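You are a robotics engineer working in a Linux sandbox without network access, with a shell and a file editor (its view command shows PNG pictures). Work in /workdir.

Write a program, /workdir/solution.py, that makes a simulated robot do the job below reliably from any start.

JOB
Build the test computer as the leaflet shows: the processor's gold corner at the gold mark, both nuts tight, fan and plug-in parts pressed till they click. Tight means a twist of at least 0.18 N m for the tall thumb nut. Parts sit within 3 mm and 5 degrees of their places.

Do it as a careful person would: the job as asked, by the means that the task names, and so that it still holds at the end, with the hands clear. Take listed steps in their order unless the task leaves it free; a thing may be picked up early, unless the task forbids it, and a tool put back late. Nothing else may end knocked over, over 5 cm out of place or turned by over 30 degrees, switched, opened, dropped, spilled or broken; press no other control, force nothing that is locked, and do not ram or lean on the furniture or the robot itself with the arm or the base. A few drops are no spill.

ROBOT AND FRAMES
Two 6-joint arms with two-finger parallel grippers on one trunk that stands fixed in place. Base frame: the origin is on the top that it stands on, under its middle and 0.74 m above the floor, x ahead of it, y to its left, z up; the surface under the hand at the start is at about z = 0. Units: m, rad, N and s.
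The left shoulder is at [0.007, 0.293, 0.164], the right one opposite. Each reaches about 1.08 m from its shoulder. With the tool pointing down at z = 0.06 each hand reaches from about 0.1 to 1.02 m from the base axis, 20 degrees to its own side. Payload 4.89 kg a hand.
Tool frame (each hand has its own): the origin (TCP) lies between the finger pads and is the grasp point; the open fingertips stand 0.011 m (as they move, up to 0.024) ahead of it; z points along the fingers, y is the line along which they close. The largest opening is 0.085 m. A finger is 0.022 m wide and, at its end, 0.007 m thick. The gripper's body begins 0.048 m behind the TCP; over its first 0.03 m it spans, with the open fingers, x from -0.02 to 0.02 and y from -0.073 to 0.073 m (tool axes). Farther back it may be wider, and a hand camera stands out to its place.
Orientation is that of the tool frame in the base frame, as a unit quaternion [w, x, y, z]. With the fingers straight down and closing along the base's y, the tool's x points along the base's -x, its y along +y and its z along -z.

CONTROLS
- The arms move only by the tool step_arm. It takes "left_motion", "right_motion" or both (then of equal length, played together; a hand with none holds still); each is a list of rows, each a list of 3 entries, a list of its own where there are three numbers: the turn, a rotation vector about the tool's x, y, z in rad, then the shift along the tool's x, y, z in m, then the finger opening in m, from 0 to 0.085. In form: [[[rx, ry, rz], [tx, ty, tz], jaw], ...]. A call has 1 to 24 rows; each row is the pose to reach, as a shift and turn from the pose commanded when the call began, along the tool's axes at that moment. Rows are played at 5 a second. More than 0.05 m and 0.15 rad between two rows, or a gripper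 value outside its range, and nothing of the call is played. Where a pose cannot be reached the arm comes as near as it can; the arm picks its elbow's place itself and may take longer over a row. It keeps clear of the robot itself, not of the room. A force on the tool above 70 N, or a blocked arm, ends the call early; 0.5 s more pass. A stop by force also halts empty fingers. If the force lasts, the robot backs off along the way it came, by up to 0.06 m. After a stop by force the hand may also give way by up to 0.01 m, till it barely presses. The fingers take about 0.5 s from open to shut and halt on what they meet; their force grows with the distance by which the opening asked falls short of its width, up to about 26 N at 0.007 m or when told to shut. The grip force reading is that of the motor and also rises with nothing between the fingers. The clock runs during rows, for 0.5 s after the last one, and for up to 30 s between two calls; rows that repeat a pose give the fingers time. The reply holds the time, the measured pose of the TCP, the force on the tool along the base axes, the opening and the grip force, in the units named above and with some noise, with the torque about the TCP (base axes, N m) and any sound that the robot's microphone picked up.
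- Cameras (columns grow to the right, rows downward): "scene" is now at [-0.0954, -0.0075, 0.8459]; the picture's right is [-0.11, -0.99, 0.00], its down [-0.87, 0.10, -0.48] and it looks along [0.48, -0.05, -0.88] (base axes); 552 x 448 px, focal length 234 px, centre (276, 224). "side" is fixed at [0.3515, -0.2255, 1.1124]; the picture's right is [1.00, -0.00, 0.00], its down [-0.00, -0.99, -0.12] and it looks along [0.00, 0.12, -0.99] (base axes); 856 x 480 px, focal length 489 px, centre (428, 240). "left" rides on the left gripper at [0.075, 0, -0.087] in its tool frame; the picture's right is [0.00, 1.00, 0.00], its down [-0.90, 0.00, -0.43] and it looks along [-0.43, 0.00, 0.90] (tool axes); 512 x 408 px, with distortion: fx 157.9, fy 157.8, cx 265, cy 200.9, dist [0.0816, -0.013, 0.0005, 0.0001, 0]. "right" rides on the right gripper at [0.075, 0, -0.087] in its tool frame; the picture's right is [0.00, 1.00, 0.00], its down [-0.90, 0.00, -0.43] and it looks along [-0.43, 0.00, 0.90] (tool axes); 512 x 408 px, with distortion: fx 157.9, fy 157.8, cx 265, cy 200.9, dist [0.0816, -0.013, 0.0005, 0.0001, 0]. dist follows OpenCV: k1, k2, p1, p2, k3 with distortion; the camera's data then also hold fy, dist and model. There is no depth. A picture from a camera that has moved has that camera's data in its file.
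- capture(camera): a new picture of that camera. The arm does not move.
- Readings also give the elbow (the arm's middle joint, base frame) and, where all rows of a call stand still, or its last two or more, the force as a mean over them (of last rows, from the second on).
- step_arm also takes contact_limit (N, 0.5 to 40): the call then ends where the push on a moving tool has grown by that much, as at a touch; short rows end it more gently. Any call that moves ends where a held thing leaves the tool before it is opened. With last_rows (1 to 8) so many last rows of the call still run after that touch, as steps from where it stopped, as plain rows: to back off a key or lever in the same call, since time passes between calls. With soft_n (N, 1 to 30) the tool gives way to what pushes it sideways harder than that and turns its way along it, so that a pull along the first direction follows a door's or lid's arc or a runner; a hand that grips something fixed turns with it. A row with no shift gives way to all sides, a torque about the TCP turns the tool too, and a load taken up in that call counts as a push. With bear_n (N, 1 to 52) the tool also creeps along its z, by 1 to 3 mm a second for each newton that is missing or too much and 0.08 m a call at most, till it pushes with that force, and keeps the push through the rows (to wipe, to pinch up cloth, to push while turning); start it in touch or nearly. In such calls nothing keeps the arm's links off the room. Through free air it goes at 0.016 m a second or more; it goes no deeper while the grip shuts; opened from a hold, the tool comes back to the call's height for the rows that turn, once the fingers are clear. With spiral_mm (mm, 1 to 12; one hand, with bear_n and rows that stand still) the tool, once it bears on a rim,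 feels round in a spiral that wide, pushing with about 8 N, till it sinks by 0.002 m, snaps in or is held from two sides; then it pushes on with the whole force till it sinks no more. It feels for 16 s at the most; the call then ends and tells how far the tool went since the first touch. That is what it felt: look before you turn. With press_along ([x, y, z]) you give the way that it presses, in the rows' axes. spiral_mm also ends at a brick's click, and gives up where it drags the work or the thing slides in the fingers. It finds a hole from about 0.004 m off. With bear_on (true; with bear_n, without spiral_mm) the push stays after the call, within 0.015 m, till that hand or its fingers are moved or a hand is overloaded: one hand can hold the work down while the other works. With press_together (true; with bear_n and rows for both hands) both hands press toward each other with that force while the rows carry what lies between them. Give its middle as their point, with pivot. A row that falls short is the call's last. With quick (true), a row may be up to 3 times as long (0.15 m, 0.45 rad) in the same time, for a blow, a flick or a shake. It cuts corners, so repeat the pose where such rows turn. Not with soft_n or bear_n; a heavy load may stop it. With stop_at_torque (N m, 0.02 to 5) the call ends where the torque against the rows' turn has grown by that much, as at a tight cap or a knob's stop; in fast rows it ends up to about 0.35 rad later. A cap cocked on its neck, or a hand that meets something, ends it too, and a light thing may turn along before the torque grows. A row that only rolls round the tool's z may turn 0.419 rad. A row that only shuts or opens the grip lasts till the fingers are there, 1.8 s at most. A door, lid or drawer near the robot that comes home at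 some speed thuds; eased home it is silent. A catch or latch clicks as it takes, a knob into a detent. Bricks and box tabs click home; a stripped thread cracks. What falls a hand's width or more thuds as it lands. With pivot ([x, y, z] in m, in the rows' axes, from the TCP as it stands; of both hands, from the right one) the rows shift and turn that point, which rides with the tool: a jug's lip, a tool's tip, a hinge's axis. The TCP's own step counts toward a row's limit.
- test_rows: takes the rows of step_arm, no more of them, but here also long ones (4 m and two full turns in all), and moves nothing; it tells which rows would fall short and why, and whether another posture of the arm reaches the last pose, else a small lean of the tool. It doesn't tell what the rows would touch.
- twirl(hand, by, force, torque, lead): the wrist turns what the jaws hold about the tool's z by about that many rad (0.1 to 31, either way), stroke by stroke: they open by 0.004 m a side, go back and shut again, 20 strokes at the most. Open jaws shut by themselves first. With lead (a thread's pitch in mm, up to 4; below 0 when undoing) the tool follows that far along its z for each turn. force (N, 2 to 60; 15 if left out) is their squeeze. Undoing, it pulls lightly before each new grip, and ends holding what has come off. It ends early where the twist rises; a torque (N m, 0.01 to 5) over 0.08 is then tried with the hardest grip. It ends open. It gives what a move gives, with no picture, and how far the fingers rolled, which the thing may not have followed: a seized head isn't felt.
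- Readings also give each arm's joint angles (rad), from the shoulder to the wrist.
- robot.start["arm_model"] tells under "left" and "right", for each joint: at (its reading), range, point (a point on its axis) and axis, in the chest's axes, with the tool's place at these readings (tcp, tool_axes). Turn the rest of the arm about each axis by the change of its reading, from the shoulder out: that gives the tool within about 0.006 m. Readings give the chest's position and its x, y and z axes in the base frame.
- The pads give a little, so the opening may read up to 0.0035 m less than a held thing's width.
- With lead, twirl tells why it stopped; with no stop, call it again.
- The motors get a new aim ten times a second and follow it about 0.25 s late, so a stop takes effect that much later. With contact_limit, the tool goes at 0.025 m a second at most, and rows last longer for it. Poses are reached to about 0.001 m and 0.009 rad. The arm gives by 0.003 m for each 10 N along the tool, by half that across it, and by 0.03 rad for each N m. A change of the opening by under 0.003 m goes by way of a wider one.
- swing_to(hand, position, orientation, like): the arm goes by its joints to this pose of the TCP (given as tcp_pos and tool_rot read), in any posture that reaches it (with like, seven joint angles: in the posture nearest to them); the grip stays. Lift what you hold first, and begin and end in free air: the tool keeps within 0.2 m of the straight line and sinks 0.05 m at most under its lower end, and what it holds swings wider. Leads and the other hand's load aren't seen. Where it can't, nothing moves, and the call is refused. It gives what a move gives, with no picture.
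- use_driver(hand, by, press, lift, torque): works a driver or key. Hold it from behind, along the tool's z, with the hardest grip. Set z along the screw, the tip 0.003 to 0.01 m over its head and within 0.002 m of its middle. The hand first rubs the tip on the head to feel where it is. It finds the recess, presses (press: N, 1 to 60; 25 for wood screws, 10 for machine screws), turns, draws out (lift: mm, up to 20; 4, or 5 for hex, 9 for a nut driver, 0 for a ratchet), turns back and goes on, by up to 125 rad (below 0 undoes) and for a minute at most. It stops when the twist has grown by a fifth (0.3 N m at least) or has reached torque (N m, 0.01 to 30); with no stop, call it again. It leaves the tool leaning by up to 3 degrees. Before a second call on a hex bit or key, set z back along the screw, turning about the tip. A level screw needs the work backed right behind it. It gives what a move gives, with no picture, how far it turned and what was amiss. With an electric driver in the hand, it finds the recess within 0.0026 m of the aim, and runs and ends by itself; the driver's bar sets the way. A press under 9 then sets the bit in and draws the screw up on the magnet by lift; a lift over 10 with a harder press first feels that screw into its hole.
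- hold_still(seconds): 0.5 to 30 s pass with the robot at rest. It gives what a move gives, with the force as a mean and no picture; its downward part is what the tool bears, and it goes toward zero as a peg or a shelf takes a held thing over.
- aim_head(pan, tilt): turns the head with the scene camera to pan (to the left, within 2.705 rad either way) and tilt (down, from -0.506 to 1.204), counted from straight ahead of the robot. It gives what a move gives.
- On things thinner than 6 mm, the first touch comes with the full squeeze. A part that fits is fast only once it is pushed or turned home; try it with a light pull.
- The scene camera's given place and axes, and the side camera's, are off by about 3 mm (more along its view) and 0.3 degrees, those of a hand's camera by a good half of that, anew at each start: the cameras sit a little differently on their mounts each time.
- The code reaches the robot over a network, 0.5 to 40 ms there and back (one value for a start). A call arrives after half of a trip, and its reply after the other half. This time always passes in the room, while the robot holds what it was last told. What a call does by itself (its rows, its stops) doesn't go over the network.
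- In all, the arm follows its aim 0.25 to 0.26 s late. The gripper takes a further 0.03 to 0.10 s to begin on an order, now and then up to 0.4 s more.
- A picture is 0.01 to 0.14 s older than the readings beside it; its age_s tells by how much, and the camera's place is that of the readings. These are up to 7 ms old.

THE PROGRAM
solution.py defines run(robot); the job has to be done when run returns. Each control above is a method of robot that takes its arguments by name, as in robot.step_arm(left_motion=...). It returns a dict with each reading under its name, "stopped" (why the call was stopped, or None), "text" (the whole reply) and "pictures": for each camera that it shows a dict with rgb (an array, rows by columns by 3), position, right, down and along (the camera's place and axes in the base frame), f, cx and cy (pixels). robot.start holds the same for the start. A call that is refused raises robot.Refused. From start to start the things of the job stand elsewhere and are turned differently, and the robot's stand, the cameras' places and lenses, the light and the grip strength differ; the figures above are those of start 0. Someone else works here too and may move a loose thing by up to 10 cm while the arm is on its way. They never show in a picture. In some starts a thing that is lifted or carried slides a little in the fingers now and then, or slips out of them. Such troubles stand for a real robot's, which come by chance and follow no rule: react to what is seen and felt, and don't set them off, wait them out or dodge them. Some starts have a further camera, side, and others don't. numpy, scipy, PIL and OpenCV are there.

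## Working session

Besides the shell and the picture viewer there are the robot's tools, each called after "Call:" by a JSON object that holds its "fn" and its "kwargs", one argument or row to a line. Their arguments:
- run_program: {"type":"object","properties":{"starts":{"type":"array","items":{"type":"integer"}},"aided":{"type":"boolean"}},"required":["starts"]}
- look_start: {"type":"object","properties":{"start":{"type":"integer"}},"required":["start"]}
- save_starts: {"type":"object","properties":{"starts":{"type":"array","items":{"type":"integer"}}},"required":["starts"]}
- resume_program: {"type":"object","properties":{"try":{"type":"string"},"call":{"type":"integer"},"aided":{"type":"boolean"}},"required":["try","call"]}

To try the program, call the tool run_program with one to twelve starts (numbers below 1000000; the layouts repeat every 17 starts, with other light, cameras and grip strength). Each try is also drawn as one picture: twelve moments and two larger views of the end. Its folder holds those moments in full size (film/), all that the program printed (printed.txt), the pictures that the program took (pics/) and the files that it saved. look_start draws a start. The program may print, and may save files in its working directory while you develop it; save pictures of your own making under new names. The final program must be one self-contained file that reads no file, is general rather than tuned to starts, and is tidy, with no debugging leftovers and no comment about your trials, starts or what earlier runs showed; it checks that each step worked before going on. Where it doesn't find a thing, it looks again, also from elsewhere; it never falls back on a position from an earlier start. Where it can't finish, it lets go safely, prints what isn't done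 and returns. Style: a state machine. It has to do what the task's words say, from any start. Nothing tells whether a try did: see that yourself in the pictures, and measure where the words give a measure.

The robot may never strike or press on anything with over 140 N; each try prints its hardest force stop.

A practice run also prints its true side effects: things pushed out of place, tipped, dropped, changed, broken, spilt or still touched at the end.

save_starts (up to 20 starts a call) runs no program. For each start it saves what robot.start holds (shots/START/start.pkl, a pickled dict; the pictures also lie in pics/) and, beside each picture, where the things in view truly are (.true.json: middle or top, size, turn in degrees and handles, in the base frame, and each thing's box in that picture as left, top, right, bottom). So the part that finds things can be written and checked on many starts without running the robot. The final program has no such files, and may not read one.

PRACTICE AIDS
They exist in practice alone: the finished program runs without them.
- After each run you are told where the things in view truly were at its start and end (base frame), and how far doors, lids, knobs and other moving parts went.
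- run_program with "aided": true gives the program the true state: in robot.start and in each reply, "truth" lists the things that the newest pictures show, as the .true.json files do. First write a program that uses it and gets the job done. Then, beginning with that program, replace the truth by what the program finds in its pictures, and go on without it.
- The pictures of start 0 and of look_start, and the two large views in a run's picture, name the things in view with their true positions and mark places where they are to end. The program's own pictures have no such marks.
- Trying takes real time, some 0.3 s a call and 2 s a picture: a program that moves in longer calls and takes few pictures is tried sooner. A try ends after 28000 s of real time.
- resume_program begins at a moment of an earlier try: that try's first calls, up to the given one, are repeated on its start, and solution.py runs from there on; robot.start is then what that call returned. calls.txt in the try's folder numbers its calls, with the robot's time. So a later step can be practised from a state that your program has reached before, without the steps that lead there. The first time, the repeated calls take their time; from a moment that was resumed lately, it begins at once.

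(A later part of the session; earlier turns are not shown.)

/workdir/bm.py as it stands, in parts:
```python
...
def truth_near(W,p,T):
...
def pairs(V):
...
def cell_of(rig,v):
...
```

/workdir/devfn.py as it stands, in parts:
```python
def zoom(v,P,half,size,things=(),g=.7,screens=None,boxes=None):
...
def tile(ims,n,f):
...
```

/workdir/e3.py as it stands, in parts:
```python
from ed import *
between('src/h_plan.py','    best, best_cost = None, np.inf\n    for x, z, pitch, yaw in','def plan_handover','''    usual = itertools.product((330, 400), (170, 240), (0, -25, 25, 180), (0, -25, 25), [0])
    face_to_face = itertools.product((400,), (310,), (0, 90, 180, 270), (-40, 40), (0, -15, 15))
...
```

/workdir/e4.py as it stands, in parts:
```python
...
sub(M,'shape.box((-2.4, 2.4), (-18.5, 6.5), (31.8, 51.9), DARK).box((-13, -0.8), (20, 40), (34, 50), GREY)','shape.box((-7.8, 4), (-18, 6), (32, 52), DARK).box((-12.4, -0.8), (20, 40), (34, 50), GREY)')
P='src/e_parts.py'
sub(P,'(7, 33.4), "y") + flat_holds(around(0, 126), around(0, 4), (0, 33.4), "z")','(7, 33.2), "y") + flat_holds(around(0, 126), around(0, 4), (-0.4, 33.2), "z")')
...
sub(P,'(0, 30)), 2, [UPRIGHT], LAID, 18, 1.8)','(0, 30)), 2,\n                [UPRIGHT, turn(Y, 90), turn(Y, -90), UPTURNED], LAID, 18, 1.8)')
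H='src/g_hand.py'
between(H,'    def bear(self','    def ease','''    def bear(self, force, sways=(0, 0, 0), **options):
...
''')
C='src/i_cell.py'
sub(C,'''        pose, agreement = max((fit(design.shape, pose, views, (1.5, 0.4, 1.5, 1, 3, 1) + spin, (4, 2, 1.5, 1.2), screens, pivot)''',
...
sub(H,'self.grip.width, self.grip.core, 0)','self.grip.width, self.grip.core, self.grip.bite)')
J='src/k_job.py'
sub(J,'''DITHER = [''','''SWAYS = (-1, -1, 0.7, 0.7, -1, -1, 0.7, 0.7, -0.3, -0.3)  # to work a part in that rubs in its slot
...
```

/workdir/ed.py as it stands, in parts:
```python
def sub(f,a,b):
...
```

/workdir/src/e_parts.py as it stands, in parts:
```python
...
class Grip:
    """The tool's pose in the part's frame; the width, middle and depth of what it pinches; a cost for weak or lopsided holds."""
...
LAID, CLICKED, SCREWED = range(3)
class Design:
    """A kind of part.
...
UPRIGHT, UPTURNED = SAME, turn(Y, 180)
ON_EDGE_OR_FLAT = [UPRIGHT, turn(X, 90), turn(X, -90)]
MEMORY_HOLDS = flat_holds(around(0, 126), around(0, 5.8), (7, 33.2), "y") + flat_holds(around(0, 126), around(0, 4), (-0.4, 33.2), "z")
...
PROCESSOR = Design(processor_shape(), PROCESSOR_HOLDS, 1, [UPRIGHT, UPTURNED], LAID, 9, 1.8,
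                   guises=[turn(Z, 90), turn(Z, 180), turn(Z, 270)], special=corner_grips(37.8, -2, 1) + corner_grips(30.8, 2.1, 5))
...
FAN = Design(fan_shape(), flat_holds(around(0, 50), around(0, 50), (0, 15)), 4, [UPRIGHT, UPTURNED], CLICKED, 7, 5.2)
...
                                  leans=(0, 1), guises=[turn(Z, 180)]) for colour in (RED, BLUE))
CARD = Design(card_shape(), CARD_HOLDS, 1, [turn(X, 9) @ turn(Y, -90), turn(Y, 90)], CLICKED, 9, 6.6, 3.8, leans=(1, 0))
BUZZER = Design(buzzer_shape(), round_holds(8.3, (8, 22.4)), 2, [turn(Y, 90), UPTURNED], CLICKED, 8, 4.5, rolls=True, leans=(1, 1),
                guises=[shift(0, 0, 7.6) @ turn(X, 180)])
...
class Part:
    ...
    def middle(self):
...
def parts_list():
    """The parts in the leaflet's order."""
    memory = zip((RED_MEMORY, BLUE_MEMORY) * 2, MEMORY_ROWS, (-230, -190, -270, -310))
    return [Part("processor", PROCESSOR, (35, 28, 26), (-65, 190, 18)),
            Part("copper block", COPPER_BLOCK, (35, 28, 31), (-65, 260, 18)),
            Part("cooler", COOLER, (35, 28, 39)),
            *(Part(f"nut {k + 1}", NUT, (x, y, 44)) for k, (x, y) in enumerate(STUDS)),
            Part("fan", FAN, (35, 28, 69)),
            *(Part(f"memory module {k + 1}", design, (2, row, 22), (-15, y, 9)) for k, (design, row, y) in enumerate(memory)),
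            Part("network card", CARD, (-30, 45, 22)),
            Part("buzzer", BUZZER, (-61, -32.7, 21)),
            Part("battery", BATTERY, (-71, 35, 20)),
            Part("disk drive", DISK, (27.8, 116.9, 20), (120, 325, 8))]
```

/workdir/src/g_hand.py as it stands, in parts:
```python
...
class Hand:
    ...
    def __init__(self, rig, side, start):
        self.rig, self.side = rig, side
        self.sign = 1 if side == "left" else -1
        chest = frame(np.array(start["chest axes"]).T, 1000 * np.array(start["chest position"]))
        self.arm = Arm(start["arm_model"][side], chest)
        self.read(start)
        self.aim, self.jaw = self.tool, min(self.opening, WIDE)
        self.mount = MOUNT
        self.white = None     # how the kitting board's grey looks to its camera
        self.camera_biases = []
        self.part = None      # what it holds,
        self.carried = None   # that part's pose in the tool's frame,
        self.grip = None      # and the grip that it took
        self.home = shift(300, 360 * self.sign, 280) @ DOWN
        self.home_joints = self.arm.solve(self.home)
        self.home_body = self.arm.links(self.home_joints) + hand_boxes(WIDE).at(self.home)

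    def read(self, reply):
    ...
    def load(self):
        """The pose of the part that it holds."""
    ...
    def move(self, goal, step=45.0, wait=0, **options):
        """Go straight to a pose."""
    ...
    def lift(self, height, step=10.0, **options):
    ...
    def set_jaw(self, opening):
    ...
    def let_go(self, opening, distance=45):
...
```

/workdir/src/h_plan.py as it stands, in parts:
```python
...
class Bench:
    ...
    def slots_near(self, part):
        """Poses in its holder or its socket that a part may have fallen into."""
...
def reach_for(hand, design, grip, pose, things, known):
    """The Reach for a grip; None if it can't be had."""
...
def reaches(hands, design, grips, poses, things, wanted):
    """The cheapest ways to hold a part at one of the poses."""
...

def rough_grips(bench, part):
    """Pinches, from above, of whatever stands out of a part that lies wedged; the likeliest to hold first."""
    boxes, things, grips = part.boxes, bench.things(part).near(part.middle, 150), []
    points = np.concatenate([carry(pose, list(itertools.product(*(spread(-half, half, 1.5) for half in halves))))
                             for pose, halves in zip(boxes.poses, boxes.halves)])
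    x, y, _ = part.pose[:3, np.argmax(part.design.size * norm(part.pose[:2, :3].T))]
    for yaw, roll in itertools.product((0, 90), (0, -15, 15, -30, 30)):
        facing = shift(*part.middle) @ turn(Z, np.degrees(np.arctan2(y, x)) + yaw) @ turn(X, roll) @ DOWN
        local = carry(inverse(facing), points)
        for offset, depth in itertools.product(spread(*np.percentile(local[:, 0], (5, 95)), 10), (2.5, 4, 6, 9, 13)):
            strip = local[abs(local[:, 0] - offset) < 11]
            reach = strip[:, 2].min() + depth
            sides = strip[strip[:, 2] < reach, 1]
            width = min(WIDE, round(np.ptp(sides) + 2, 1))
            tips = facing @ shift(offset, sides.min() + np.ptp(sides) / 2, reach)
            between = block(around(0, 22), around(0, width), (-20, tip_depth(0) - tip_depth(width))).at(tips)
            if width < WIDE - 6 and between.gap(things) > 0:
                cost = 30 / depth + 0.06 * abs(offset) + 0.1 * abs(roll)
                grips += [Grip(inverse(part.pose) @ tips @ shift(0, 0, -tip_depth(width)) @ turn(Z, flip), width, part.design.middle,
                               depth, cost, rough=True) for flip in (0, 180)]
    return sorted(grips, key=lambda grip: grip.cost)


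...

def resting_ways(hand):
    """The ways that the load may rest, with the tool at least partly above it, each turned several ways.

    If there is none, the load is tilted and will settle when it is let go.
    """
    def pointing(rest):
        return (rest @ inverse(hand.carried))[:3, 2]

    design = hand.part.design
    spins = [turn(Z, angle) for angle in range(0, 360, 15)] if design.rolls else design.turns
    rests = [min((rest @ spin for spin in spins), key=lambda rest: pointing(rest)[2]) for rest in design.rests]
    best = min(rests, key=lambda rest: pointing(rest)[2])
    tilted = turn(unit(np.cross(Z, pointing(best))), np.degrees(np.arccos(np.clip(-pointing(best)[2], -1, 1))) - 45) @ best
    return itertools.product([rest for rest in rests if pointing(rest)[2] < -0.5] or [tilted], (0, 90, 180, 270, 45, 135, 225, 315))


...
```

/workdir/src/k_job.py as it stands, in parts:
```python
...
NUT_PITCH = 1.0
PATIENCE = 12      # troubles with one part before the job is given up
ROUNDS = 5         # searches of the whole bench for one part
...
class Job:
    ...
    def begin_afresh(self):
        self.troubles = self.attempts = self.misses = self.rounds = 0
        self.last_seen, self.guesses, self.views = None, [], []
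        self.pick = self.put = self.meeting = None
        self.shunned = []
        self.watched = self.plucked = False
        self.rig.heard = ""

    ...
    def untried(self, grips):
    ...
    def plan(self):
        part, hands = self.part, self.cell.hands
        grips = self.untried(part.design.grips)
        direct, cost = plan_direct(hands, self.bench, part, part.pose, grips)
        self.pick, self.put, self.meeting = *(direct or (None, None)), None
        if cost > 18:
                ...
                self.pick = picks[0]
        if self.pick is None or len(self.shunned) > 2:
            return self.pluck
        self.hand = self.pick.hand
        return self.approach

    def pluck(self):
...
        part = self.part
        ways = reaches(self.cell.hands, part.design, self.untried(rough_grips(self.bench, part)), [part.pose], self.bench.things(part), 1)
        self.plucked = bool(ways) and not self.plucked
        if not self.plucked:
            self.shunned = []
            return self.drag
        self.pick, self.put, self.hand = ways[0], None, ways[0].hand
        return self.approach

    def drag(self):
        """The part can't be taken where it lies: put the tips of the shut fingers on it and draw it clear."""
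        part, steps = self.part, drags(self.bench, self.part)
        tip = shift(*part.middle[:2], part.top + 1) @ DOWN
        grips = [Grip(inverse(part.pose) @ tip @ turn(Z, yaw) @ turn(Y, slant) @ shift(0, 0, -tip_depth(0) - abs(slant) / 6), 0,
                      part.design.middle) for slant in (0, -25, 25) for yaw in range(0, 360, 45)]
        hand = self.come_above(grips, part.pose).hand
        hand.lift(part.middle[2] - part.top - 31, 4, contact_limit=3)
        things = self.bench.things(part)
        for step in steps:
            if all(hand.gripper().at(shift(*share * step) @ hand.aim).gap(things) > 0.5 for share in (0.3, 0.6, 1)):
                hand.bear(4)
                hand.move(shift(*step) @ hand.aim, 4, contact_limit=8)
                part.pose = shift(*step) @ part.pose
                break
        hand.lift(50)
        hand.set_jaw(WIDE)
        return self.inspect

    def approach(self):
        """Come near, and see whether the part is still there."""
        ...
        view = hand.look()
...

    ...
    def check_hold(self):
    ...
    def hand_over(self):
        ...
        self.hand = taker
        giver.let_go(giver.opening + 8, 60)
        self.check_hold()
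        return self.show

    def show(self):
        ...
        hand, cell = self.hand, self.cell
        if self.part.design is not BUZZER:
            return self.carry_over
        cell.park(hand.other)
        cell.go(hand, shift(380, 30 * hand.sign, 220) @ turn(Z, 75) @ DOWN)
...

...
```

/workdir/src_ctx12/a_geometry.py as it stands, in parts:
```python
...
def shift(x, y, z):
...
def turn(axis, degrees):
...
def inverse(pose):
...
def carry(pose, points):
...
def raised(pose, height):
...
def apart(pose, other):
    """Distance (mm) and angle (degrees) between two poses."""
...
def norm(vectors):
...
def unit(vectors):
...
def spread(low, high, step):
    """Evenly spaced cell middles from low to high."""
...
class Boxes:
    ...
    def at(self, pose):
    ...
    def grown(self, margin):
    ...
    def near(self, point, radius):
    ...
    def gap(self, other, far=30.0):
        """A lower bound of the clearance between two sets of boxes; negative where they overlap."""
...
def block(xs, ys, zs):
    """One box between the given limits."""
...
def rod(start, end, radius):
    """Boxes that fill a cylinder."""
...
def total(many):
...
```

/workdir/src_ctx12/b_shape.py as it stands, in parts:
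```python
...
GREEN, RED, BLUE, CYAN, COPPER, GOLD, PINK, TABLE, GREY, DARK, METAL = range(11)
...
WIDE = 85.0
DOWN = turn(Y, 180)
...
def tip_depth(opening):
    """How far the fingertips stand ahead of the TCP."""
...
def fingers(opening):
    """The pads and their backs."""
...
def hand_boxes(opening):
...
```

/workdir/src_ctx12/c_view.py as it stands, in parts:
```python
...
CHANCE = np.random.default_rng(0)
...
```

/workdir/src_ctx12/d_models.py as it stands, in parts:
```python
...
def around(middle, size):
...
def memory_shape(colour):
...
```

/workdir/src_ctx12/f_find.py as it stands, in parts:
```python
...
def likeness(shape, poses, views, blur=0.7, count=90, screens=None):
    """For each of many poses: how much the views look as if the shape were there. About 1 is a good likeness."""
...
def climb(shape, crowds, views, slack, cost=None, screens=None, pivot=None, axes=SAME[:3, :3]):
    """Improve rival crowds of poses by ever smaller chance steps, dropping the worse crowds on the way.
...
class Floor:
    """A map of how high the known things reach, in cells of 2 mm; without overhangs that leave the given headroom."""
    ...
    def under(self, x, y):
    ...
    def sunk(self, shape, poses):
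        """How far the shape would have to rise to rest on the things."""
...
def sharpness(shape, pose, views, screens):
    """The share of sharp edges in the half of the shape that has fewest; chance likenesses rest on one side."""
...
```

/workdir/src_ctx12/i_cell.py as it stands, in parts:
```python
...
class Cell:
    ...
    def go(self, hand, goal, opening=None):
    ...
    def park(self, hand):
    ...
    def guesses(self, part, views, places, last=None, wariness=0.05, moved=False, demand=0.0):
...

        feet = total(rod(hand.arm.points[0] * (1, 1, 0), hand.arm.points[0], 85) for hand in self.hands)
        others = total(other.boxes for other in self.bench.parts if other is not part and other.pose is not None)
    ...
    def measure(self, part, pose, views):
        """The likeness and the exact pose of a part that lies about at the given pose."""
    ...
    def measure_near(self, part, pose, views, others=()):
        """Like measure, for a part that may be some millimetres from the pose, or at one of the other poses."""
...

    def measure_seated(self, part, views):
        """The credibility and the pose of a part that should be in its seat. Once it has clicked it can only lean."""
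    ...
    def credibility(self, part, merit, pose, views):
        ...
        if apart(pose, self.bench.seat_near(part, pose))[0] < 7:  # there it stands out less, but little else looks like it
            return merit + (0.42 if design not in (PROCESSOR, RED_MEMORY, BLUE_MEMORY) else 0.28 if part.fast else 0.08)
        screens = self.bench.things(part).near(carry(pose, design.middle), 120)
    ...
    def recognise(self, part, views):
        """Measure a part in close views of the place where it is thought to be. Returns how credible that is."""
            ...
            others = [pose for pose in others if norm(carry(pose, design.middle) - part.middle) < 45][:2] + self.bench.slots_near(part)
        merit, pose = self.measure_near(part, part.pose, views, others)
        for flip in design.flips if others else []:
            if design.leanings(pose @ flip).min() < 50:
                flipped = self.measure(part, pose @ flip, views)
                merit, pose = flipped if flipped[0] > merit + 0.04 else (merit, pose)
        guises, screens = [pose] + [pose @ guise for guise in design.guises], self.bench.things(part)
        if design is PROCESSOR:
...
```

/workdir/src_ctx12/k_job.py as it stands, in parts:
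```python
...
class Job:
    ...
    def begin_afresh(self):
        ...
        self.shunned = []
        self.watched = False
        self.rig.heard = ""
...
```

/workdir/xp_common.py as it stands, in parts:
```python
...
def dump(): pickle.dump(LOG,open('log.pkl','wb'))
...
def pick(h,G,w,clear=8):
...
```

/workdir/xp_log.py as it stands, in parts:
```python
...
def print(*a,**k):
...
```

```bash
cd /workdir && grep -n -A9 '^pluck' runs/025_start34/detail.txt | grep -v 'measure\|^--\|judge\|plan\|inspect' | cut -c1-135 | head -60
```

```text
104:pluck memory module 1 #140 t249 real346
105-approach memory module 1 #140 t249 real347
107-grasp memory module 1 #142 t256 real354
108-     #147 r t264 [ 377.  -239.7   36.1] F [-0.5  0.4  0.8]  o44.8 ["stopped in row 5 (right hand): the force on the tool changed by
109-!! memory module 1: the fingers did not close on it as they should
110-recover memory module 1 #151 t269 real370
122:pluck memory module 1 #155 t276 real382
123-drag memory module 1 #155 t276 real383
124-     #157 r t287 [ 307.2 -248.6   37.9] F [-0.1 -0.3  1.5]  o0.0 ["stopped in row 9 (right hand): the force on the tool changed by 
125-     #159 r t289 [ 307.4 -248.4   37.9] F [-0.5  0.   4.1]  o0.0 ["stopped in row 2 (right hand): the force on the tool changed by 
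137:pluck memory module 1 #165 t298 real404
138-drag memory module 1 #165 t298 real405
139-     #167 r t308 [ 306.8 -248.3   37.8] F [0.4 0.2 0.6]  o0.0 ["stopped in row 9 (right hand): the force on the tool changed by as 
140-     #169 r t310 [ 300.6 -244.6   37.7] F [-0.3  0.6  4.1]  o0.0 ["stopped in row 4 (right hand): the force on the tool changed by 
151:pluck memory module 1 #175 t318 real427
152-drag memory module 1 #175 t318 real428
153-     #177 r t328 [ 308.2 -250.    37.8] F [-0.2  0.8  0.6]  o0.0 ["stopped in row 9 (right hand): the force on the tool changed by 
154-     #179 r t331 [ 311.7 -247.9   37.8] F [-1.1  1.6  3.2]  o0.0 ["stopped in row 3 (right hand): the force on the tool changed by 
166:pluck memory module 1 #185 t338 real450
167-drag memory module 1 #185 t338 real450
168-     #187 r t349 [ 308.5 -249.4   37.8] F [0.6 0.5 0.1]  o0.2 ["stopped in row 9 (right hand): the force on the tool changed by as 
169-     #188 r t350 [ 308.5 -249.4   37.8] F [-0.7  0.1  4. ] {'bear_n': 4} o0.2 
170-     #189 r t351 [ 312.2 -247.2   37.8] F [-1.2  0.8  3.3]  o0.2 ["stopped in row 3 (right hand): the force on the tool changed by 
182:pluck memory module 1 #195 t358 real473
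183-drag memory module 1 #195 t358 real474
184-     #197 r t369 [ 308.3 -249.9   37.8] F [-0.2  0.5  0.6]  o0.0 ["stopped in row 9 (right hand): the force on the tool changed by 
185-     #198 r t371 [ 308.3 -249.9   37.7] F [-1.3 -0.1  4.5] {'bear_n': 4} o0.0 
186-     #199 r t372 [ 305.  -250.5   37.9] F [-1.  -0.5  4.1]  o0.0 ["stopped in row 3 (right hand): the force on the tool changed by 
198:pluck memory module 1 #205 t380 real497
199-drag memory module 1 #205 t380 real498
200-     #207 r t391 [ 293.  -249.9   37.7] F [0.2 0.7 0.5]  o0.0 ["stopped in row 9 (right hand): the force on the tool changed by as 
201-     #208 r t392 [ 293.  -249.9   37.7] F [-0.8  0.1  4.1] {'bear_n': 4} o0.0 
202-     #209 r t394 [ 288.3 -245.6   37.8] F [-0.8  0.4  1.2]  o0.0 ["stopped in row 4 (right hand): the force on the tool changed by 
214:pluck memory module 1 #215 t401 real520
215-drag memory module 1 #215 t401 real520
216-     #217 r t411 [ 308.  -249.4   37.8] F [0.2 0.2 0.2]  o0.0 ["stopped in row 9 (right hand): the force on the tool changed by as 
217-     #218 r t413 [ 308.  -249.4   37.8] F [-1.1  0.   4.3] {'bear_n': 4} o0.0 
218-     #219 r t414 [ 309.3 -248.1   37.8] F [-0.5  1.4  3.4]  o0.0 ["stopped in row 2 (right hand): the force on the tool changed by 
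230:pluck memory module 1 #225 t421 real541
231-drag memory module 1 #225 t421 real542
232-     #227 r t432 [ 307.7 -249.2   37.8] F [-0.1  0.1 -0.2]  o0.0 ["stopped in row 9 (right hand): the force on the tool changed by 
233-     #228 r t433 [ 307.7 -249.2   37.7] F [-0.6  0.1  4.1] {'bear_n': 4} o0.0 
234-     #229 r t434 [ 309.3 -247.9   38. ] F [ 0.3 -0.6  1.2]  o0.0 ["stopped in row 2 (right hand): the force on the tool changed by 
246:pluck memory module 1 #235 t441 real567
247-drag memory module 1 #235 t441 real567
248-     #237 r t452 [ 307.6 -250.3   38.1] F [-0.2  0.1  1.3]  o0.1 ["stopped in row 9 (right hand): the force on the tool changed by 
249-     #238 r t453 [ 307.6 -250.3   38. ] F [-1.   0.   4.2] {'bear_n': 4} o0.1 
250-     #239 r t454 [ 308.8 -249.9   37.9] F [-0.5  1.   0.1]  o0.1 ["stopped in row 2 (right hand): the force on the tool changed by 
262:pluck memory module 1 #245 t463 real587
263-drag memory module 1 #245 t463 real588
264-     #247 r t474 [ 308.3 -249.8   38. ] F [ 0.2 -0.3 -0.8]  o0.0 ["stopped in row 9 (right hand): the force on the tool changed by 
265-     #248 r t475 [ 308.3 -249.8   37.9] F [-1.2 -0.1  4.1] {'bear_n': 4} o0.0 
266-     #249 r t476 [ 311.  -248.7   37.7] F [-1.1  0.5  4.4]  o0.0 ["stopped in row 3 (right hand): the force on the tool changed by 
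370:pluck memory module 3 #357 t634 real788
371-drag memory module 3 #357 t634 real788
372-     #359 r t642 [ 309.1 -248.    37.8] F [0.5 1.  0.9]  o0.0 ["stopped in row 9 (right hand): the force on the tool changed by as 
379-    cred 1.41 doubt 0.00 [ 308.  -248.3   11. ] tilt 90  e-t[0.  0.7 0. ] y-113 t90
383:pluck memory module 3 #365 t650 real802
384-drag memory module 3 #365 t650 real802
385-     #367 r t660 [ 308.6 -248.6   37.9] F [0.4 0.4 1.2]  o0.0 ["stopped in row 9 (right hand): the force on the tool changed by as 
```

```bash
cd /workdir && f(){ W=125 sh lg.sh "$@" | grep -v '^judge' | grep -v '^inspect' | grep -v '^recover' | grep -v -- '- -> -' | grep -v '^ #.*bear\|^ #.*b4' ; }; f 025_start34 'INJECT memory module 2' 'hand_over|carry_over' | head -12; echo; f 025_start34 'INJECT memory module 4' 'hand_over' | head -24; echo; f 025_start19 'INJECT memory module 2' 'hand_over'  | grep -v '^ #.*o0' | head -44; echo; f 025_start19 'INJECT memory module 4' 'GIVEUP' | grep -v '^ #.*o0' | head -16
```

```text
 INJECT memory module 2 [-13 -212 39]
find memory module 2 #269 t504
 guesses memory module 2 [317 -300 26] [337 -300 26]
 cred 1.08 doubt 0.00 [317.1 -299.5 26.8] tilt 90 e-t[0.1 0.5 -0.2] y-105 t90
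 r w34 o50 c10.9+2.1 tip[35 2 16] z[0 1 -0] y[0 0 1] -> l w6 o22 c1.6+3.3 tip[0 0 9] z[0 0 -1] y[0 1 0] PASS
 #291 r [353.3 -299.2 44.8] F [-0.3 0.1 0.4] o49.9 ["TOUCH

 INJECT memory module 4 [-13 -289 40]
find memory module 4 #463 t840
 guesses memory module 4 [319 -379 26] [336 -380 26]
 cred 0.95 doubt 0.00 [318.8 -379.2 25.9] tilt 85 e-t[-0.2 0.8 -0.1] y-90 t85
 r w34 o50 c14.2+3.3 tip[35 0 16] z[0 -1 0] y[0 0 -1] -> l w6 o22 c1.6+3.5 tip[0 0 9] z[0 0 -1] y[0 1 0] PASS
 #481 r [353.3 -378.5 47.5] F [-0.6 0.3 0.4] o49.5 ["TOUCH
 #483 r [354.8 -382.2 55.7] F [-2.9 -10.6 12.4] o3.4
!! memory module 4: the fingers did not close on it as they should
 cred 0.97 doubt 0.00 [319 -380.7 24.5] tilt 101 e-t[-1 -3.7 4.5] y-90 t48
pluck memory module 4 #490 t876
 #499 r [334.7 -382.3 50.5] F [-2.3 -1.1 7.9] o11.2
set_down memory module 4 #500 t892
 #501 r [469.4 -511.4 119.4] F [-0.5 -0.6 0.2] o0.2 [S: the held thing left the tool; the commanded pose is now the measured 
!! memory module 4: the right hand was stopped on its way
find memory module 4 #503 t900
 guesses memory module 4 [471 -473 11] [457 -486 9] [476 -449 13]
 cred 1.02 doubt 0.00 [465.5 -469.2 10.9] tilt 91 e-t[-0.5 0.8 -0.1] y-90 t93
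 r w34 o50 c9.5+4.1 tip[35 4 16] z[0 1 -0] y[0 0 1] -> l w6 o22 c1.6+3.5 tip[0 0 9] z[0 0 -1] y[0 1 0] PASS
 #525 r [448.6 -502.2 22.8] F [0.1 -0.4 0.4] o50.5 ["TOUCH

 INJECT memory module 2 [-21 -210 40]
find memory module 2 #344 t597
 guesses memory module 2 [211 -294 26] [190 -293 26] [132 -302 29]
 cred 0.97 doubt 0.00 [211 -294.2 26.3] tilt 84 e-t[0 -0.2 0.3] y-90 t85
 r w34 o50 c19.5+4.6 tip[36 -3 16] z[-0.3 0.9 -0] y[0 0 1] -> l w6 o22 c1.6+3.3 tip[0 0 9] z[0 0 -1] y[0 1 0] PASS
 #363 r [255.4 -296.9 50.7] F [-0.7 0 0.6] o50.4 ["TOUCH
!! memory module 2: the fingers did not close on it as they should
 cred 1.27 doubt 0.00 [211.4 -294.4 26.6] tilt 83 e-t[0.4 0.6 0.6] y-90 t85
 r w34 o50 c19.5+4.5 tip[36 -3 16] z[-0.3 0.9 -0] y[0 0 -1] -> l w6 o22 c1.6+3.3 tip[0 0 9] z[0 0 -1] y[0 1 0] PASS
 #379 r [257.3 -298.3 50.6] F [-0.1 0.1 0.7] o50.0 ["TOUCH
 #381 r [256.8 -295.8 53.7] F [-0.1 8.1 2.9] o27.8
!! memory module 2: the fingers did not close on it as they should
 cred 1.24 doubt 0.00 [211.6 -294.7 26.5] tilt 83 e-t[0.6 0.3 0.5] y-90 t85
 r w34 o50 c17.8+6.4 tip[23 -7 16] z[-0.7 0.7 -0] y[0 0 1] -> l w6 o22 c1.6+3.3 tip[0 0 9] z[0 0 -1] y[0 1 0] PASS
 #394 r [250.8 -298 50] F [0.5 -0.6 1.1] o49.5 ["TOUCH
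!! memory module 2: the fingers did not close on it as they should
 cred 1.05 doubt 0.15 [209.7 -280.9 27.5] tilt 90 e-t[0.7 0.1 0.5] y-88 t90
 r w34 o44 c10.4+3.3 tip[34 2 16] z[-0.3 0.9 -0] y[0 0 1] -> l w6 o22 c1.6+3.3 tip[0 0 9] z[0 0 -1] y[0 1 0] PASS
pluck memory module 2 #404 t691
!! memory module 2: the fingers did not close on it as they should
 cred 1.00 doubt 0.15 [209.1 -301.9 27.1] tilt 90 e-t[0.1 0.1 0.1] y-33 t90
 r w34 o50 c14.2+4.8 tip[52 1 16] z[-0.3 0.9 -0] y[0 0 1] -> l w6 o22 c1.6+3.3 tip[0 0 9] z[0 0 -1] y[0 1 0] PASS
pluck memory module 2 #418 t714
drag memory module 2 #418 t714
 cred 1.01 doubt 0.00 [205.3 -291.4 25.8] tilt 87 e-t[0.3 -0.4 -0.2] y-90 t84
 r w34 o50 c14.9+5.0 tip[36 -2 16] z[-0.3 0.9 -0] y[0 0 1] -> l w6 o22 c1.6+3.3 tip[0 0 9] z[0 0 -1] y[0 1 0] PASS
 #437 r [249.5 -293.7 47.5] F [0.1 0.7 0.6] o50.3 ["TOUCH

 INJECT memory module 4 [-14 -290 40]
find memory module 4 #670 t1141
 guesses memory module 4 [216 -368 24]
 cred 0.89 doubt 0.00 [216.5 -368.3 24.9] tilt 101 e-t[0.5 4.7 4.9] y-90 t47
pluck memory module 4 #684 t1158
 #690 r [283 -361.9 51.3] F [0.2 0.6 -0.1] o30.2 ["TOUCH
!! memory module 4: the fingers did not close on it as they should
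 cred 0.91 doubt 0.15 [216 -368.5 24.7] tilt 101 e-t[1 4.5 4.7] y-90 t48
pluck memory module 4 #699 t1181
drag memory module 4 #699 t1181
 cred 0.13 doubt 0.15 [212.7 -455.2 29.2] tilt 139
find memory module 4 #709 t1200
 guesses memory module 4 [216 -369 27] [220 -376 54]
 cred 0.97 doubt 0.00 [215 -368.6 24.8] tilt 101 e-t[0 4.4 4.8] y-90 t48
pluck memory module 4 #720 t1217
 #726 r [280.9 -362.7 51.1] F [-0.5 -0.3 0.9] o31.6 ["TOUCH
```

```bash
cd /workdir && export OMP_NUM_THREADS=1 OPENBLAS_NUM_THREADS=1; python3 - <<'E'
from ed import *
between('src/h_plan.py','def rough_grips(bench, part):','def resting_ways(hand):','''def filling(boxes, step):
    """Points all through the boxes."""
    return np.concatenate([carry(pose, list(itertools.product(*(spread(-half, half, step) for half in halves))))
                           for pose, halves in zip(boxes.poses, boxes.halves)])


def heading(part):
    """The level frame at a part's middle whose x runs along the part."""
    x, y, _ = part.pose[:3, np.argmax(part.design.size * norm(part.pose[:2, :3].T))]
    return shift(*part.middle) @ turn(Z, np.degrees(np.arctan2(y, x)))


def rough_grips(bench, part):
    """Pinches, from above, of whatever stands out of a part that lies wedged; the likeliest to hold first."""
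    points, things, grips = filling(part.boxes, 1.5), bench.things(part).near(part.middle, 150), []
    for yaw, roll in itertools.product((0, 90), (0, -15, 15, -30, 30)):
        facing = heading(part) @ turn(Z, yaw) @ turn(X, roll) @ DOWN
        local = carry(inverse(facing), points)
        for offset, depth in itertools.product(spread(*np.percentile(local[:, 0], (5, 95)), 10), (2.5, 4, 6, 9, 13)):
            strip = local[abs(local[:, 0] - offset) < 11]
            reach = strip[:, 2].min() + depth
            sides = strip[strip[:, 2] < reach, 1]
            width = min(WIDE, round(np.ptp(sides) + 2, 1))
            tips = facing @ shift(offset, sides.min() + np.ptp(sides) / 2, reach)
            between = block(around(0, 22), around(0, width), (-20, tip_depth(0) - tip_depth(width))).at(tips)
            if width < WIDE - 6 and between.gap(things) > 0:
                tool, cost = tips @ shift(0, 0, -tip_depth(width)), 45 / depth + 0.06 * abs(offset) + 0.1 * abs(roll)
                grips += [Grip(inverse(part.pose) @ tool @ turn(Z, flip), width, part.design.middle, depth, cost, rough=True)
                          for flip in (0, 180)]
    return sorted(grips, key=lambda grip: grip.cost)


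def shoves(hands, bench, part):
    """Pairs of a Reach for shut fingers behind a part and a level step that pushes it onto even ground; the best first."""
    things, boxes = bench.things(part).near(part.middle, 350), part.boxes
    floor, walls = Floor(things), things + total(hand.foot for hand in hands)
    points, surroundings = filling(boxes, 1.5), filling(boxes.grown(14), 5)
    options = []
    for bearing in range(0, 360, 30):
        facing = heading(part) @ turn(Z, bearing)
        for length in range(15, 170, 15):
            step = length * facing[:3, 0]
            if boxes.at(shift(*step + 3 * Z)).gap(walls) < min(boxes.gap(walls), 0) - 0.5:
                break
            heights = floor.under(*(surroundings + step).T[:2]).clip(8, points[:, 2].min() + 20)
            options.append((abs(heights - np.median(heights)).mean() + length / 150 + CHANCE.uniform(0, 0.5), facing, length))
    for _, facing, length in sorted(options, key=lambda option: option[0]):
        local = carry(inverse(facing), points)
        for height, yaw in itertools.product(spread(local[:, 2].min() + 2, local[:, 2].max() - 2, 2), (0, 180, 90, 270)):
            upper = local[local[:, 2] > height]
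            side = np.median(upper[:, 1])
            rear = upper[abs(upper[:, 1] - side) < 14, 0].min()
            tool = facing @ shift(rear - 18, side, height) @ turn(Z, yaw) @ DOWN @ shift(0, 0, -tip_depth(0))
            moves = [shift(*way * facing[:3, 0]) for way in spread(0, length + 6, 12)]
            if all(hand_boxes(0).at(move @ tool).gap(things) > 1 for move in moves):
                grip = Grip(inverse(part.pose) @ tool, 0, part.design.middle, taken=True)
                for hand in hands:
                    ways = [reach_for(hand, part.design, grip, move @ part.pose, things, {}) for move in (moves[0], moves[-1])]
                    if all(ways):
                        yield ways[0], length * facing[:3, 0]


''')
sub('src/g_hand.py',"""        self.home = shift(300""","""        self.foot = rod(self.arm.points[0] * (1, 1, 0), self.arm.points[0], 85)
        self.home = shift(300""")
sub('src/i_cell.py',"total(rod(hand.arm.points[0] * (1, 1, 0), hand.arm.points[0], 85) for hand in self.hands)","total(hand.foot for hand in self.hands)")
between('src/k_job.py','''        if self.pick is None or len(self.shunned) > 2:''','''    def approach(self):''','''        if self.pick is None or len(self.shunned) > 2:
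            self.rescues += 1
            return self.shove if self.rescues % 2 else self.pluck
        self.hand = self.pick.hand
        return self.approach

    def shove(self):
        """No proper grip can be had where the part lies: push it clear with the shut fingers."""
        part = self.part
        way, step = next(shoves(self.cell.hands, self.bench, part), (None, None))
        if way is None:
            return self.plan if self.rescues % 2 else self.inspect
        hand = self.hand = way.hand
        self.cell.park(hand.other)
        self.cell.go(hand, raised(way.tool, 30), 0)
        if hand.move(way.tool, 4, wait=1, contact_limit=3):
            hand.lift(1.5)
        hand.move(shift(*step + 7 * unit(step)) @ hand.aim, 5, contact_limit=15)
        part.pose = shift(*unit(step) * max(0, (hand.tool - way.tool)[:3, 3] @ unit(step) - 7)) @ part.pose
        hand.lift(50)
        hand.set_jaw(WIDE)
        self.shunned, part.haunt = [], part.middle
        return self.inspect

    def pluck(self):
        """No proper grip can be had where the part lies: take it anyhow, to put it on a clear spot."""
        part = self.part
        ways = reaches(self.cell.hands, part.design, self.untried(rough_grips(self.bench, part)), [part.pose], self.bench.things(part), 1)
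        if not ways:
            self.shunned = []
            return self.inspect
        self.pick, self.put, self.hand = ways[0], None, ways[0].hand
        return self.approach

''')
sub('src/k_job.py',"return self.plan if self.rescues % 2 else self.inspect","return self.pluck")
sub('src/k_job.py',"self.watched = self.plucked = False","self.watched = False")
sub('src/k_job.py',"self.troubles = self.attempts = self.misses = self.rounds = 0","self.troubles = self.attempts = self.misses = self.rounds = self.rescues = 0")
sub('src/k_job.py',"PATIENCE = 12 ","PATIENCE = 20 ")
sub('src/k_job.py','''        if self.part.design is not BUZZER:
            return self.carry_over
''','''        if self.part.design is not BUZZER:
            return self.carry_over
''')
sub('src/k_job.py','''        giver.let_go(giver.opening + 8, 60)
        self.check_hold()
        return self.show
''','''        giver.let_go(giver.opening + 8, 60)
        self.check_hold()
        return self.set_down if self.part.design is PROCESSOR else self.show  # its gold corner can't be seen from below
''')
sub('src/i_cell.py','''        merit, pose = self.measure_near(part, part.pose, views, others)
        for flip in design.flips if others else []:''','''        merit, pose = self.measure_near(part, part.pose, views, others)
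        if others and design in (RED_MEMORY, BLUE_MEMORY):  # a long plate looks much the same when it leans more or less
            rolled = [(pose @ shift(*design.middle) @ turn(X, roll) @ shift(*-design.middle))[None] for roll in (-55, -30, 30, 55)]
            rival = climb(design.shape, rolled, views, (3, 4, 5, 10, 3, 3), screens=self.bench.things(part))[0][1]
            merit, pose = max((merit, pose), self.measure(part, rival, views), key=lambda pair: pair[0])
        for flip in design.flips if others else []:''')
E
cat > a1.py <<'E'
exec(open('/workdir/bm.py').read().split("if __name__")[0])
import os
out=[]
for run,lo,hi in (('025_start19',670,760),('025_start34',480,492),('024_start23',1455,1530),('024_start17',1205,1240)):
    d=pickle.load(open(f'runs/{run}/log.pkl','rb')); d['log']=d['log'][:2]+[l for l in d['log'] if lo<l['n']<hi and l['tag'].startswith('inspect')]
    os.makedirs('runs/w'+run,exist_ok=True); pickle.dump(d,open(f'runs/w{run}/log.pkl','wb')); del d
E
python3 a1.py; cat > a2.py <<'E'
exec(open('/workdir/bm.py').read().split("if __name__")[0])
for run in sys.argv[1:]:
  V,rig,d=load('w'+run)
  for W in pairs(V)[:5]:
    W=list(W); cell=cell_of(rig,W[0]); p=next(p for p in cell.bench.parts if p.name==W[0].tag[8:]); t=time.time()
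    c=cell.recognise(p,W); dist,tr=truth_near(W,p,p.pose)
    print(run,W[0].log['n'],'%.2f'%c,'tilt %.0f'%np.degrees(np.arccos(p.pose[2,2])),tr and tr['tilt'],'d %.1f'%dist,'%.1fs'%(time.time()-t),flush=True)
E
(python3 a2.py 025_start19 025_start34 & python3 a2.py 024_start23 024_start17; wait)
```

```text
024_start23 1464 0.38 tilt 90 48 d 10.8 3.9s
025_start19 682 1.16 tilt 104 47 d 12.0 4.1s
025_start19 696 1.02 tilt 47 48 d 0.5 2.5s
024_start23 1475 0.51 tilt 94 48 d 13.6 3.2s
025_start19 707 -0.07 tilt 107 48 d 86.3 1.9s
024_start23 1487 1.07 tilt 80 47 d 5.0 2.5s
025_start19 717 0.99 tilt 90 48 d 10.2 2.9s
024_start23 1500 1.14 tilt 90 45 d 10.6 3.0s
025_start19 733 0.92 tilt 101 48 d 6.4 2.9s
024_start23 1512 1.12 tilt 79 48 d 3.9 2.9s
025_start34 487 0.56 tilt 98 48 d 13.8 2.8s
024_start17 1210 0.98 tilt 104 141 d 12.7 3.6s
024_start17 1222 0.93 tilt 129 132 d 1.2 3.3s
024_start17 1232 0.92 tilt 130 132 d 1.0 3.3s
```

```bash
cd /workdir && export OMP_NUM_THREADS=1 OPENBLAS_NUM_THREADS=1; grep -n "^def " devfn.py | cut -c1-120; cat > a2.py <<'E'
exec(open('/workdir/bm.py').read().split("if __name__")[0])
ims=[]
for run,k in (('025_start19',0),('024_start23',2)):
    V,rig,d=load('w'+run); W=list(pairs(V)[k]); cell=cell_of(rig,W[0]); p=next(p for p in cell.bench.parts if p.name==W[0].tag[8:])
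    c=cell.recognise(p,W); dist,tr=truth_near(W,p,p.pose); P=np.array(tr['centre'])*1e3; print(tr,p.middle,p.pose[:3,2],[v.eye-P for v in W]); sh=p.design.shape; th=cell.bench.things(p)
    for yaw in (0,180):
      for t in (-48,48):
        T=shift(*P)@turn(X,t)@turn(Z,yaw)@shift(*-p.design.middle); m,T=cell.measure(p,T,W); print(yaw,t,'%.2f'%m,carry(T,sh.middle)-P,'sharp %.2f'%sharpness(sh,T,W,th),'sunk %.1f'%Floor(th).sunk(sh,T[None])[0])
    print('found %.2f'%likeness(sh,p.pose[None],W,screens=th)[0],'sharp %.2f'%sharpness(sh,p.pose,W,th),Floor(th).sunk(sh,p.pose[None]))
    ims+=[zoom(v,P,75,300) for v in W]
tile(ims,4,'a.png')
E
python3 a2.py; grep -n -A14 'def memory_shape' src/d_models.py
```

```text
2:def zoom(v,P,half,size,things=(),g=.7,screens=None,boxes=None):
16:def label(im,t):
18:def wire(B,n=40):
25:def fitdims(views,make,x0,T,slack=2.,reaches=(2,1.5,1.2,1.2),screens=None):
47:def posed(sh,T):
51:def fitboth(views,make,x0,T0,slack=1.5,reaches=(3,2.5,2,1.5,1.2,1.2),ps=(3,3,3,5,5,5),screens=None):
54:def load(run):
63:def bench_of(v):
68:def feat(v,blur=.9):
71:def bestview(W,P,k=0): return sorted([v for v in W if v.sees(np.array([P]))[0]] or W,key=lambda v:norm(v.eye-P))[k]
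72:def rect(v,T,o,u,w,us,ws,s=5,step=10):
80:def pose_in(v,name):
84:def tile(ims,n,f):
88:def dimfit(groups,make,x0,slack=1.5,reaches=(3,2,1.5,1.2,1.2)):
{'name': 'memory module', 'centre': [0.216, -0.373, 0.02], 'size': [0.006, 0.133, 0.034], 'yaw': -90.0, 'tilt': 47, 'foot_top_z': [0.006, 0.034]} [ 217.35 -364.74   11.41] [ 0.   -0.97 -0.23] [array([ 17.85,  65.53, 167.15]), array([ 16.53, -57.19, 167.46])]
0 -48 0.97 [ 0.36 -0.1  -0.25] sharp 0.59 sunk 0.3
0 48 0.38 [ 1.84 -1.63  3.81] sharp 0.32 sunk 10.1
180 -48 0.70 [ 0.4  -0.19 -0.32] sharp 0.55 sunk 0.2
180 48 0.46 [ 1.02 -1.4   0.4 ] sharp 0.28 sunk 14.1
found 1.16 sharp 0.66 [12.27]
{'name': 'memory module', 'centre': [0.314, -0.337, 0.02], 'size': [0.006, 0.133, 0.034], 'yaw': -90.0, 'tilt': 47, 'foot_top_z': [0.006, 0.034]} [ 311.73 -339.64   16.89] [0.   0.96 0.29] [array([-31.05,  55.57, 142.27]), array([-31.95, -65.33, 143.07])]
0 -48 0.70 [ 0.47 -0.34  4.04] sharp 0.25 sunk 8.7
0 48 1.36 [-0.48  0.05  0.5 ] sharp 0.64 sunk -0.5
180 -48 0.97 [ 0.37 -0.33  4.03] sharp 0.45 sunk 8.8
180 48 0.97 [-0.54 -0.    0.29] sharp 0.53 sunk -0.4
found 1.66 sharp 0.56 [11.12]
108:def memory_shape(colour):
109-    shape = Shape(3.0, 4.0).box(around(0, 125.7), around(0, 5.8), (5.8, 33.2), colour)
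110-    shape.box(around(0, 132.6), around(0, 1.3), (5, 31.4), weight=0.5).box(around(0, 125), around(0, 1.3), (-0.4, 5), GOLD, weight=0.5)
111-    shape.outline((-25, 25), [-2.9], (12, 27), -Y).paint((-25, 25), (-3, -2.8), (12, 27), GREY)
112-    return shape.lettering((-30, 30), [-2.9], (16, 25), -Y)
113-
114-
115-def card_shape():
116-    shape = Shape().box(around(0, 1.6), around(0, 80), (8, 53), GREEN).box(around(0, 1.6), around(0, 40), (0, 8), GOLD)
117-    return shape.box((-7.8, 4), (-18, 6), (32, 52), DARK).box((-12.4, -0.8), (20, 40), (34, 50), GREY)
118-
119-
120-def pins_shape():
121-    return Shape(1.2, 2.0).cylinder(0, 3.9, 0.9, (0, 7.6), DARK).cylinder(0, -3.9, 0.9, (0, 7.6), DARK)
122-
```

View /workdir/v/a.png

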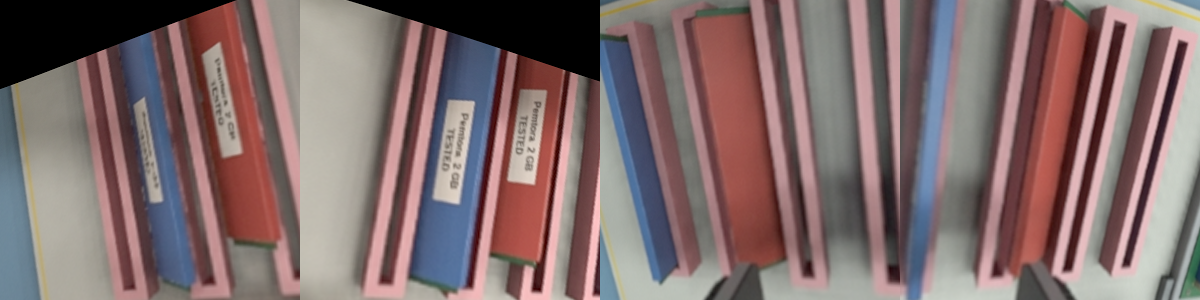

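```bash
cd /workdir && export OMP_NUM_THREADS=1 OPENBLAS_NUM_THREADS=1; python3 - <<'E'
from ed import *
between('src/i_cell.py','''        if others and design in (RED_MEMORY, BLUE_MEMORY):''','''        for flip in design.flips if others else []:''','''        if others and design in MEMORIES:
            merit, pose = self.measure_leaning(part, merit, pose, views)
''')
sub('src/i_cell.py','''    def measure_seated(self, part, views):''','''    def measure_leaning(self, part, merit, pose, views):
        """A memory module looks much the same when it leans more or less, but it can't cut through a holder."""
        shape, things, axis = part.design.shape, self.bench.things(part), pose @ shift(*part.design.middle)
        floor = Floor(things)
        if floor.sunk(shape, pose[None])[0] < 3 or any(apart(pose, slot) < (8, 0) for slot in self.bench.slots_near(part)):
            return merit, pose
        poses = np.array([shift(*way * unit(np.cross(Z, pose[:3, 0]))) @ axis @ turn(X, roll) @ inverse(axis) @ pose
                          for way in spread(-15, 15, 1.5) for roll in range(-70, 71, 7)])
        poses[:, 2, 3] += floor.sunk(shape, poses)
        rival = climb(shape, [poses], views, (3, 2, 2, 5, 3, 3), lambda some: 0.1 * abs(floor.sunk(shape, some)), things)[0][1]
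        return max((merit - 0.4, pose), self.measure(part, rival, views), key=lambda pair: pair[0])

    def measure_seated(self, part, views):''')
sub('src/i_cell.py',"any(apart(pose, slot) < (8, 0) for slot","any(max(np.divide(apart(pose, slot), (9, 20))) < 1 for slot")
sub('src/i_cell.py',"design not in (PROCESSOR, RED_MEMORY, BLUE_MEMORY)","design not in (PROCESSOR, *MEMORIES)")
sub('src/e_parts.py',"""RED_MEMORY, BLUE_MEMORY = (Design(memory_shape(colour), MEMORY_HOLDS, 1, ON_EDGE_OR_FLAT + [UPTURNED], CLICKED, 10, 11, 2.8,
                                  leans=(0, 1), guises=[turn(Z, 180)]) for colour in (RED, BLUE))""",
"""MEMORIES = [Design(memory_shape(colour), MEMORY_HOLDS, 1, ON_EDGE_OR_FLAT + [UPTURNED], CLICKED, 10, 11, 2.8,
                   leans=(0, 1), guises=[turn(Z, 180)]) for colour in (RED, BLUE)]""")
sub('src/e_parts.py',"zip((RED_MEMORY, BLUE_MEMORY) * 2,","zip(MEMORIES * 2,")
E
grep -n "RED_MEMORY\|BLUE_MEMORY" src/*.py xp_*.py fake.py dev*.py | cut -c1-120; cat > a2.py <<'E'
exec(open('/workdir/bm.py').read().split("if __name__")[0])
for run in sys.argv[1:]:
  V,rig,d=load('w'+run)
  for h in rig.hands: h.tool=h.aim=h.home; h.joints=h.home_joints; h.opening=80
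  for W in pairs(V)[:5]:
    W=list(W); cell=cell_of(rig,W[0]); p=next(p for p in cell.bench.parts if p.name==W[0].tag[8:]); t=time.time()
    c=cell.recognise(p,W); dist,tr=truth_near(W,p,p.pose); t1=time.time()-t; t=time.time()
    w,step=next(shoves(rig.hands,cell.bench,p),(None,None))
    print(run,W[0].log['n'],'%.2f'%c,'tilt %.0f'%np.degrees(np.arccos(p.pose[2,2])),tr and tr['tilt'],'d %.1f'%dist,'%.1fs'%t1,p.middle.round(0),w and (carry(w.tool,tip_depth(0)*Z).round(0),step.round(0)),'%.1fs'%(time.time()-t),flush=True)
E
(python3 a2.py 025_start19 025_start34 & python3 a2.py 024_start23 024_start17; wait)
```

```text
024_start23 1464 1.02 tilt 48 48 d 0.6 3.9s [ 326. -337.   21.] (array([ 403., -345.,   24.]), array([-45.,   0.,   0.])) 0.5s
024_start23 1475 0.61 tilt 49 48 d 1.2 3.1s [ 326. -337.   21.] (array([ 403., -345.,   24.]), array([-45.,   0.,   0.])) 0.2s
024_start23 1487 0.88 tilt 101 47 d 6.6 2.6s [ 313. -341.   25.] (array([ 373., -309.,   24.]), array([-26., -15.,   0.])) 2.7s
024_start23 1500 0.82 tilt 103 45 d 10.6 2.0s [ 327. -348.   22.] None 0.6s
025_start19 682 0.90 tilt 101 47 d 6.8 4.4s [ 217. -368.   25.] None 11.9s
024_start23 1512 0.98 tilt 100 48 d 6.1 2.3s [ 321. -341.   24.] (array([ 390., -314.,   24.]), array([-26., -15.,   0.])) 0.7s
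024_start17 1210 0.85 tilt 136 141 d 0.6 3.0s [ 328. -341.   23.] (array([ 405., -346.,   25.]), array([-90.,  -1.,   0.])) 2.6s
024_start17 1222 0.94 tilt 50 132 d 6.1 2.0s [ 327. -334.   17.] (array([ 366., -321.,   24.]), array([-13.,  -8.,   0.])) 0.3s
024_start17 1232 0.92 tilt 130 132 d 1.0 2.1s [ 326. -339.   21.] (array([ 403., -346.,   27.]), array([-90.,  -0.,   0.])) 1.7s
025_start19 696 0.77 tilt 101 48 d 6.5 2.4s [ 216. -369.   25.] None 11.0s
025_start19 707 -0.07 tilt 107 48 d 86.3 1.9s [ 217. -459.   29.] None 21.2s
025_start19 717 0.80 tilt 101 48 d 6.5 1.5s [ 215. -369.   25.] None 9.8s
025_start19 733 0.92 tilt 101 48 d 6.4 2.4s [ 214. -369.   25.] None 2.1s
025_start34 487 1.08 tilt 48 48 d 0.7 1.8s [ 320. -376.   20.] (array([ 398., -386.,   26.]), array([-75.,   0.,   0.])) 2.4s
```

```bash
cd /workdir && export OMP_NUM_THREADS=1 OPENBLAS_NUM_THREADS=1; python3 - <<'E'
from ed import *
sub('src/i_cell.py',"if floor.sunk(shape, pose[None])[0] < 3 or any(max(","if any(max(")
sub('src/i_cell.py',"return max((merit - 0.4, pose), self.measure(part, rival, views), key=lambda pair: pair[0])",
"return max((merit, pose), self.measure(part, rival, views), key=lambda pair: pair[0] - 0.6 * (floor.sunk(shape, pair[1][None])[0] > 4))")
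E
(python3 a2.py 025_start19 025_start34 & python3 a2.py 024_start23 024_start17; wait)
```

```text
024_start23 1464 1.02 tilt 48 48 d 0.6 2.6s [ 326. -337.   21.] (array([ 403., -345.,   24.]), array([-45.,   0.,   0.])) 0.1s
024_start23 1475 0.60 tilt 49 48 d 1.2 2.5s [ 326. -337.   21.] (array([ 403., -345.,   24.]), array([-45.,   0.,   0.])) 0.1s
024_start23 1487 1.09 tilt 48 47 d 0.7 2.6s [ 314. -337.   21.] (array([ 391., -345.,   24.]), array([-30.,   0.,   0.])) 0.4s
024_start23 1500 0.97 tilt 100 45 d 5.0 2.1s [ 324. -341.   24.] (array([ 379., -314.,   25.]), array([-26., -15.,   0.])) 0.4s
024_start23 1512 1.17 tilt 80 48 d 4.4 2.8s [ 321. -341.   19.] None 0.8s
025_start19 682 0.90 tilt 101 47 d 6.8 3.7s [ 217. -368.   25.] None 11.2s
024_start17 1210 0.93 tilt 137 141 d 0.3 3.6s [ 328. -341.   23.] (array([ 405., -346.,   26.]), array([-90.,  -0.,   0.])) 2.3s
024_start17 1222 0.93 tilt 50 132 d 6.1 2.6s [ 327. -334.   17.] (array([ 366., -321.,   24.]), array([-13.,  -8.,   0.])) 0.3s
024_start17 1232 0.94 tilt 129 132 d 0.8 2.4s [ 326. -339.   22.] (array([ 403., -346.,   27.]), array([-90.,  -0.,   0.])) 1.6s
025_start19 696 0.77 tilt 101 48 d 6.5 2.6s [ 216. -369.   25.] None 11.5s
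025_start19 707 0.33 tilt 170 48 d 97.4 2.4s [ 203. -470.   25.] None 52.0s
025_start19 717 0.80 tilt 101 48 d 6.5 2.4s [ 215. -369.   25.] None 9.8s
025_start19 733 0.92 tilt 101 48 d 6.4 2.6s [ 214. -369.   25.] None 2.3s
025_start34 487 0.79 tilt 101 48 d 5.9 1.8s [ 319. -381.   24.] (array([ 382., -348.,   24.]), array([-26., -15.,   0.])) 1.3s
```

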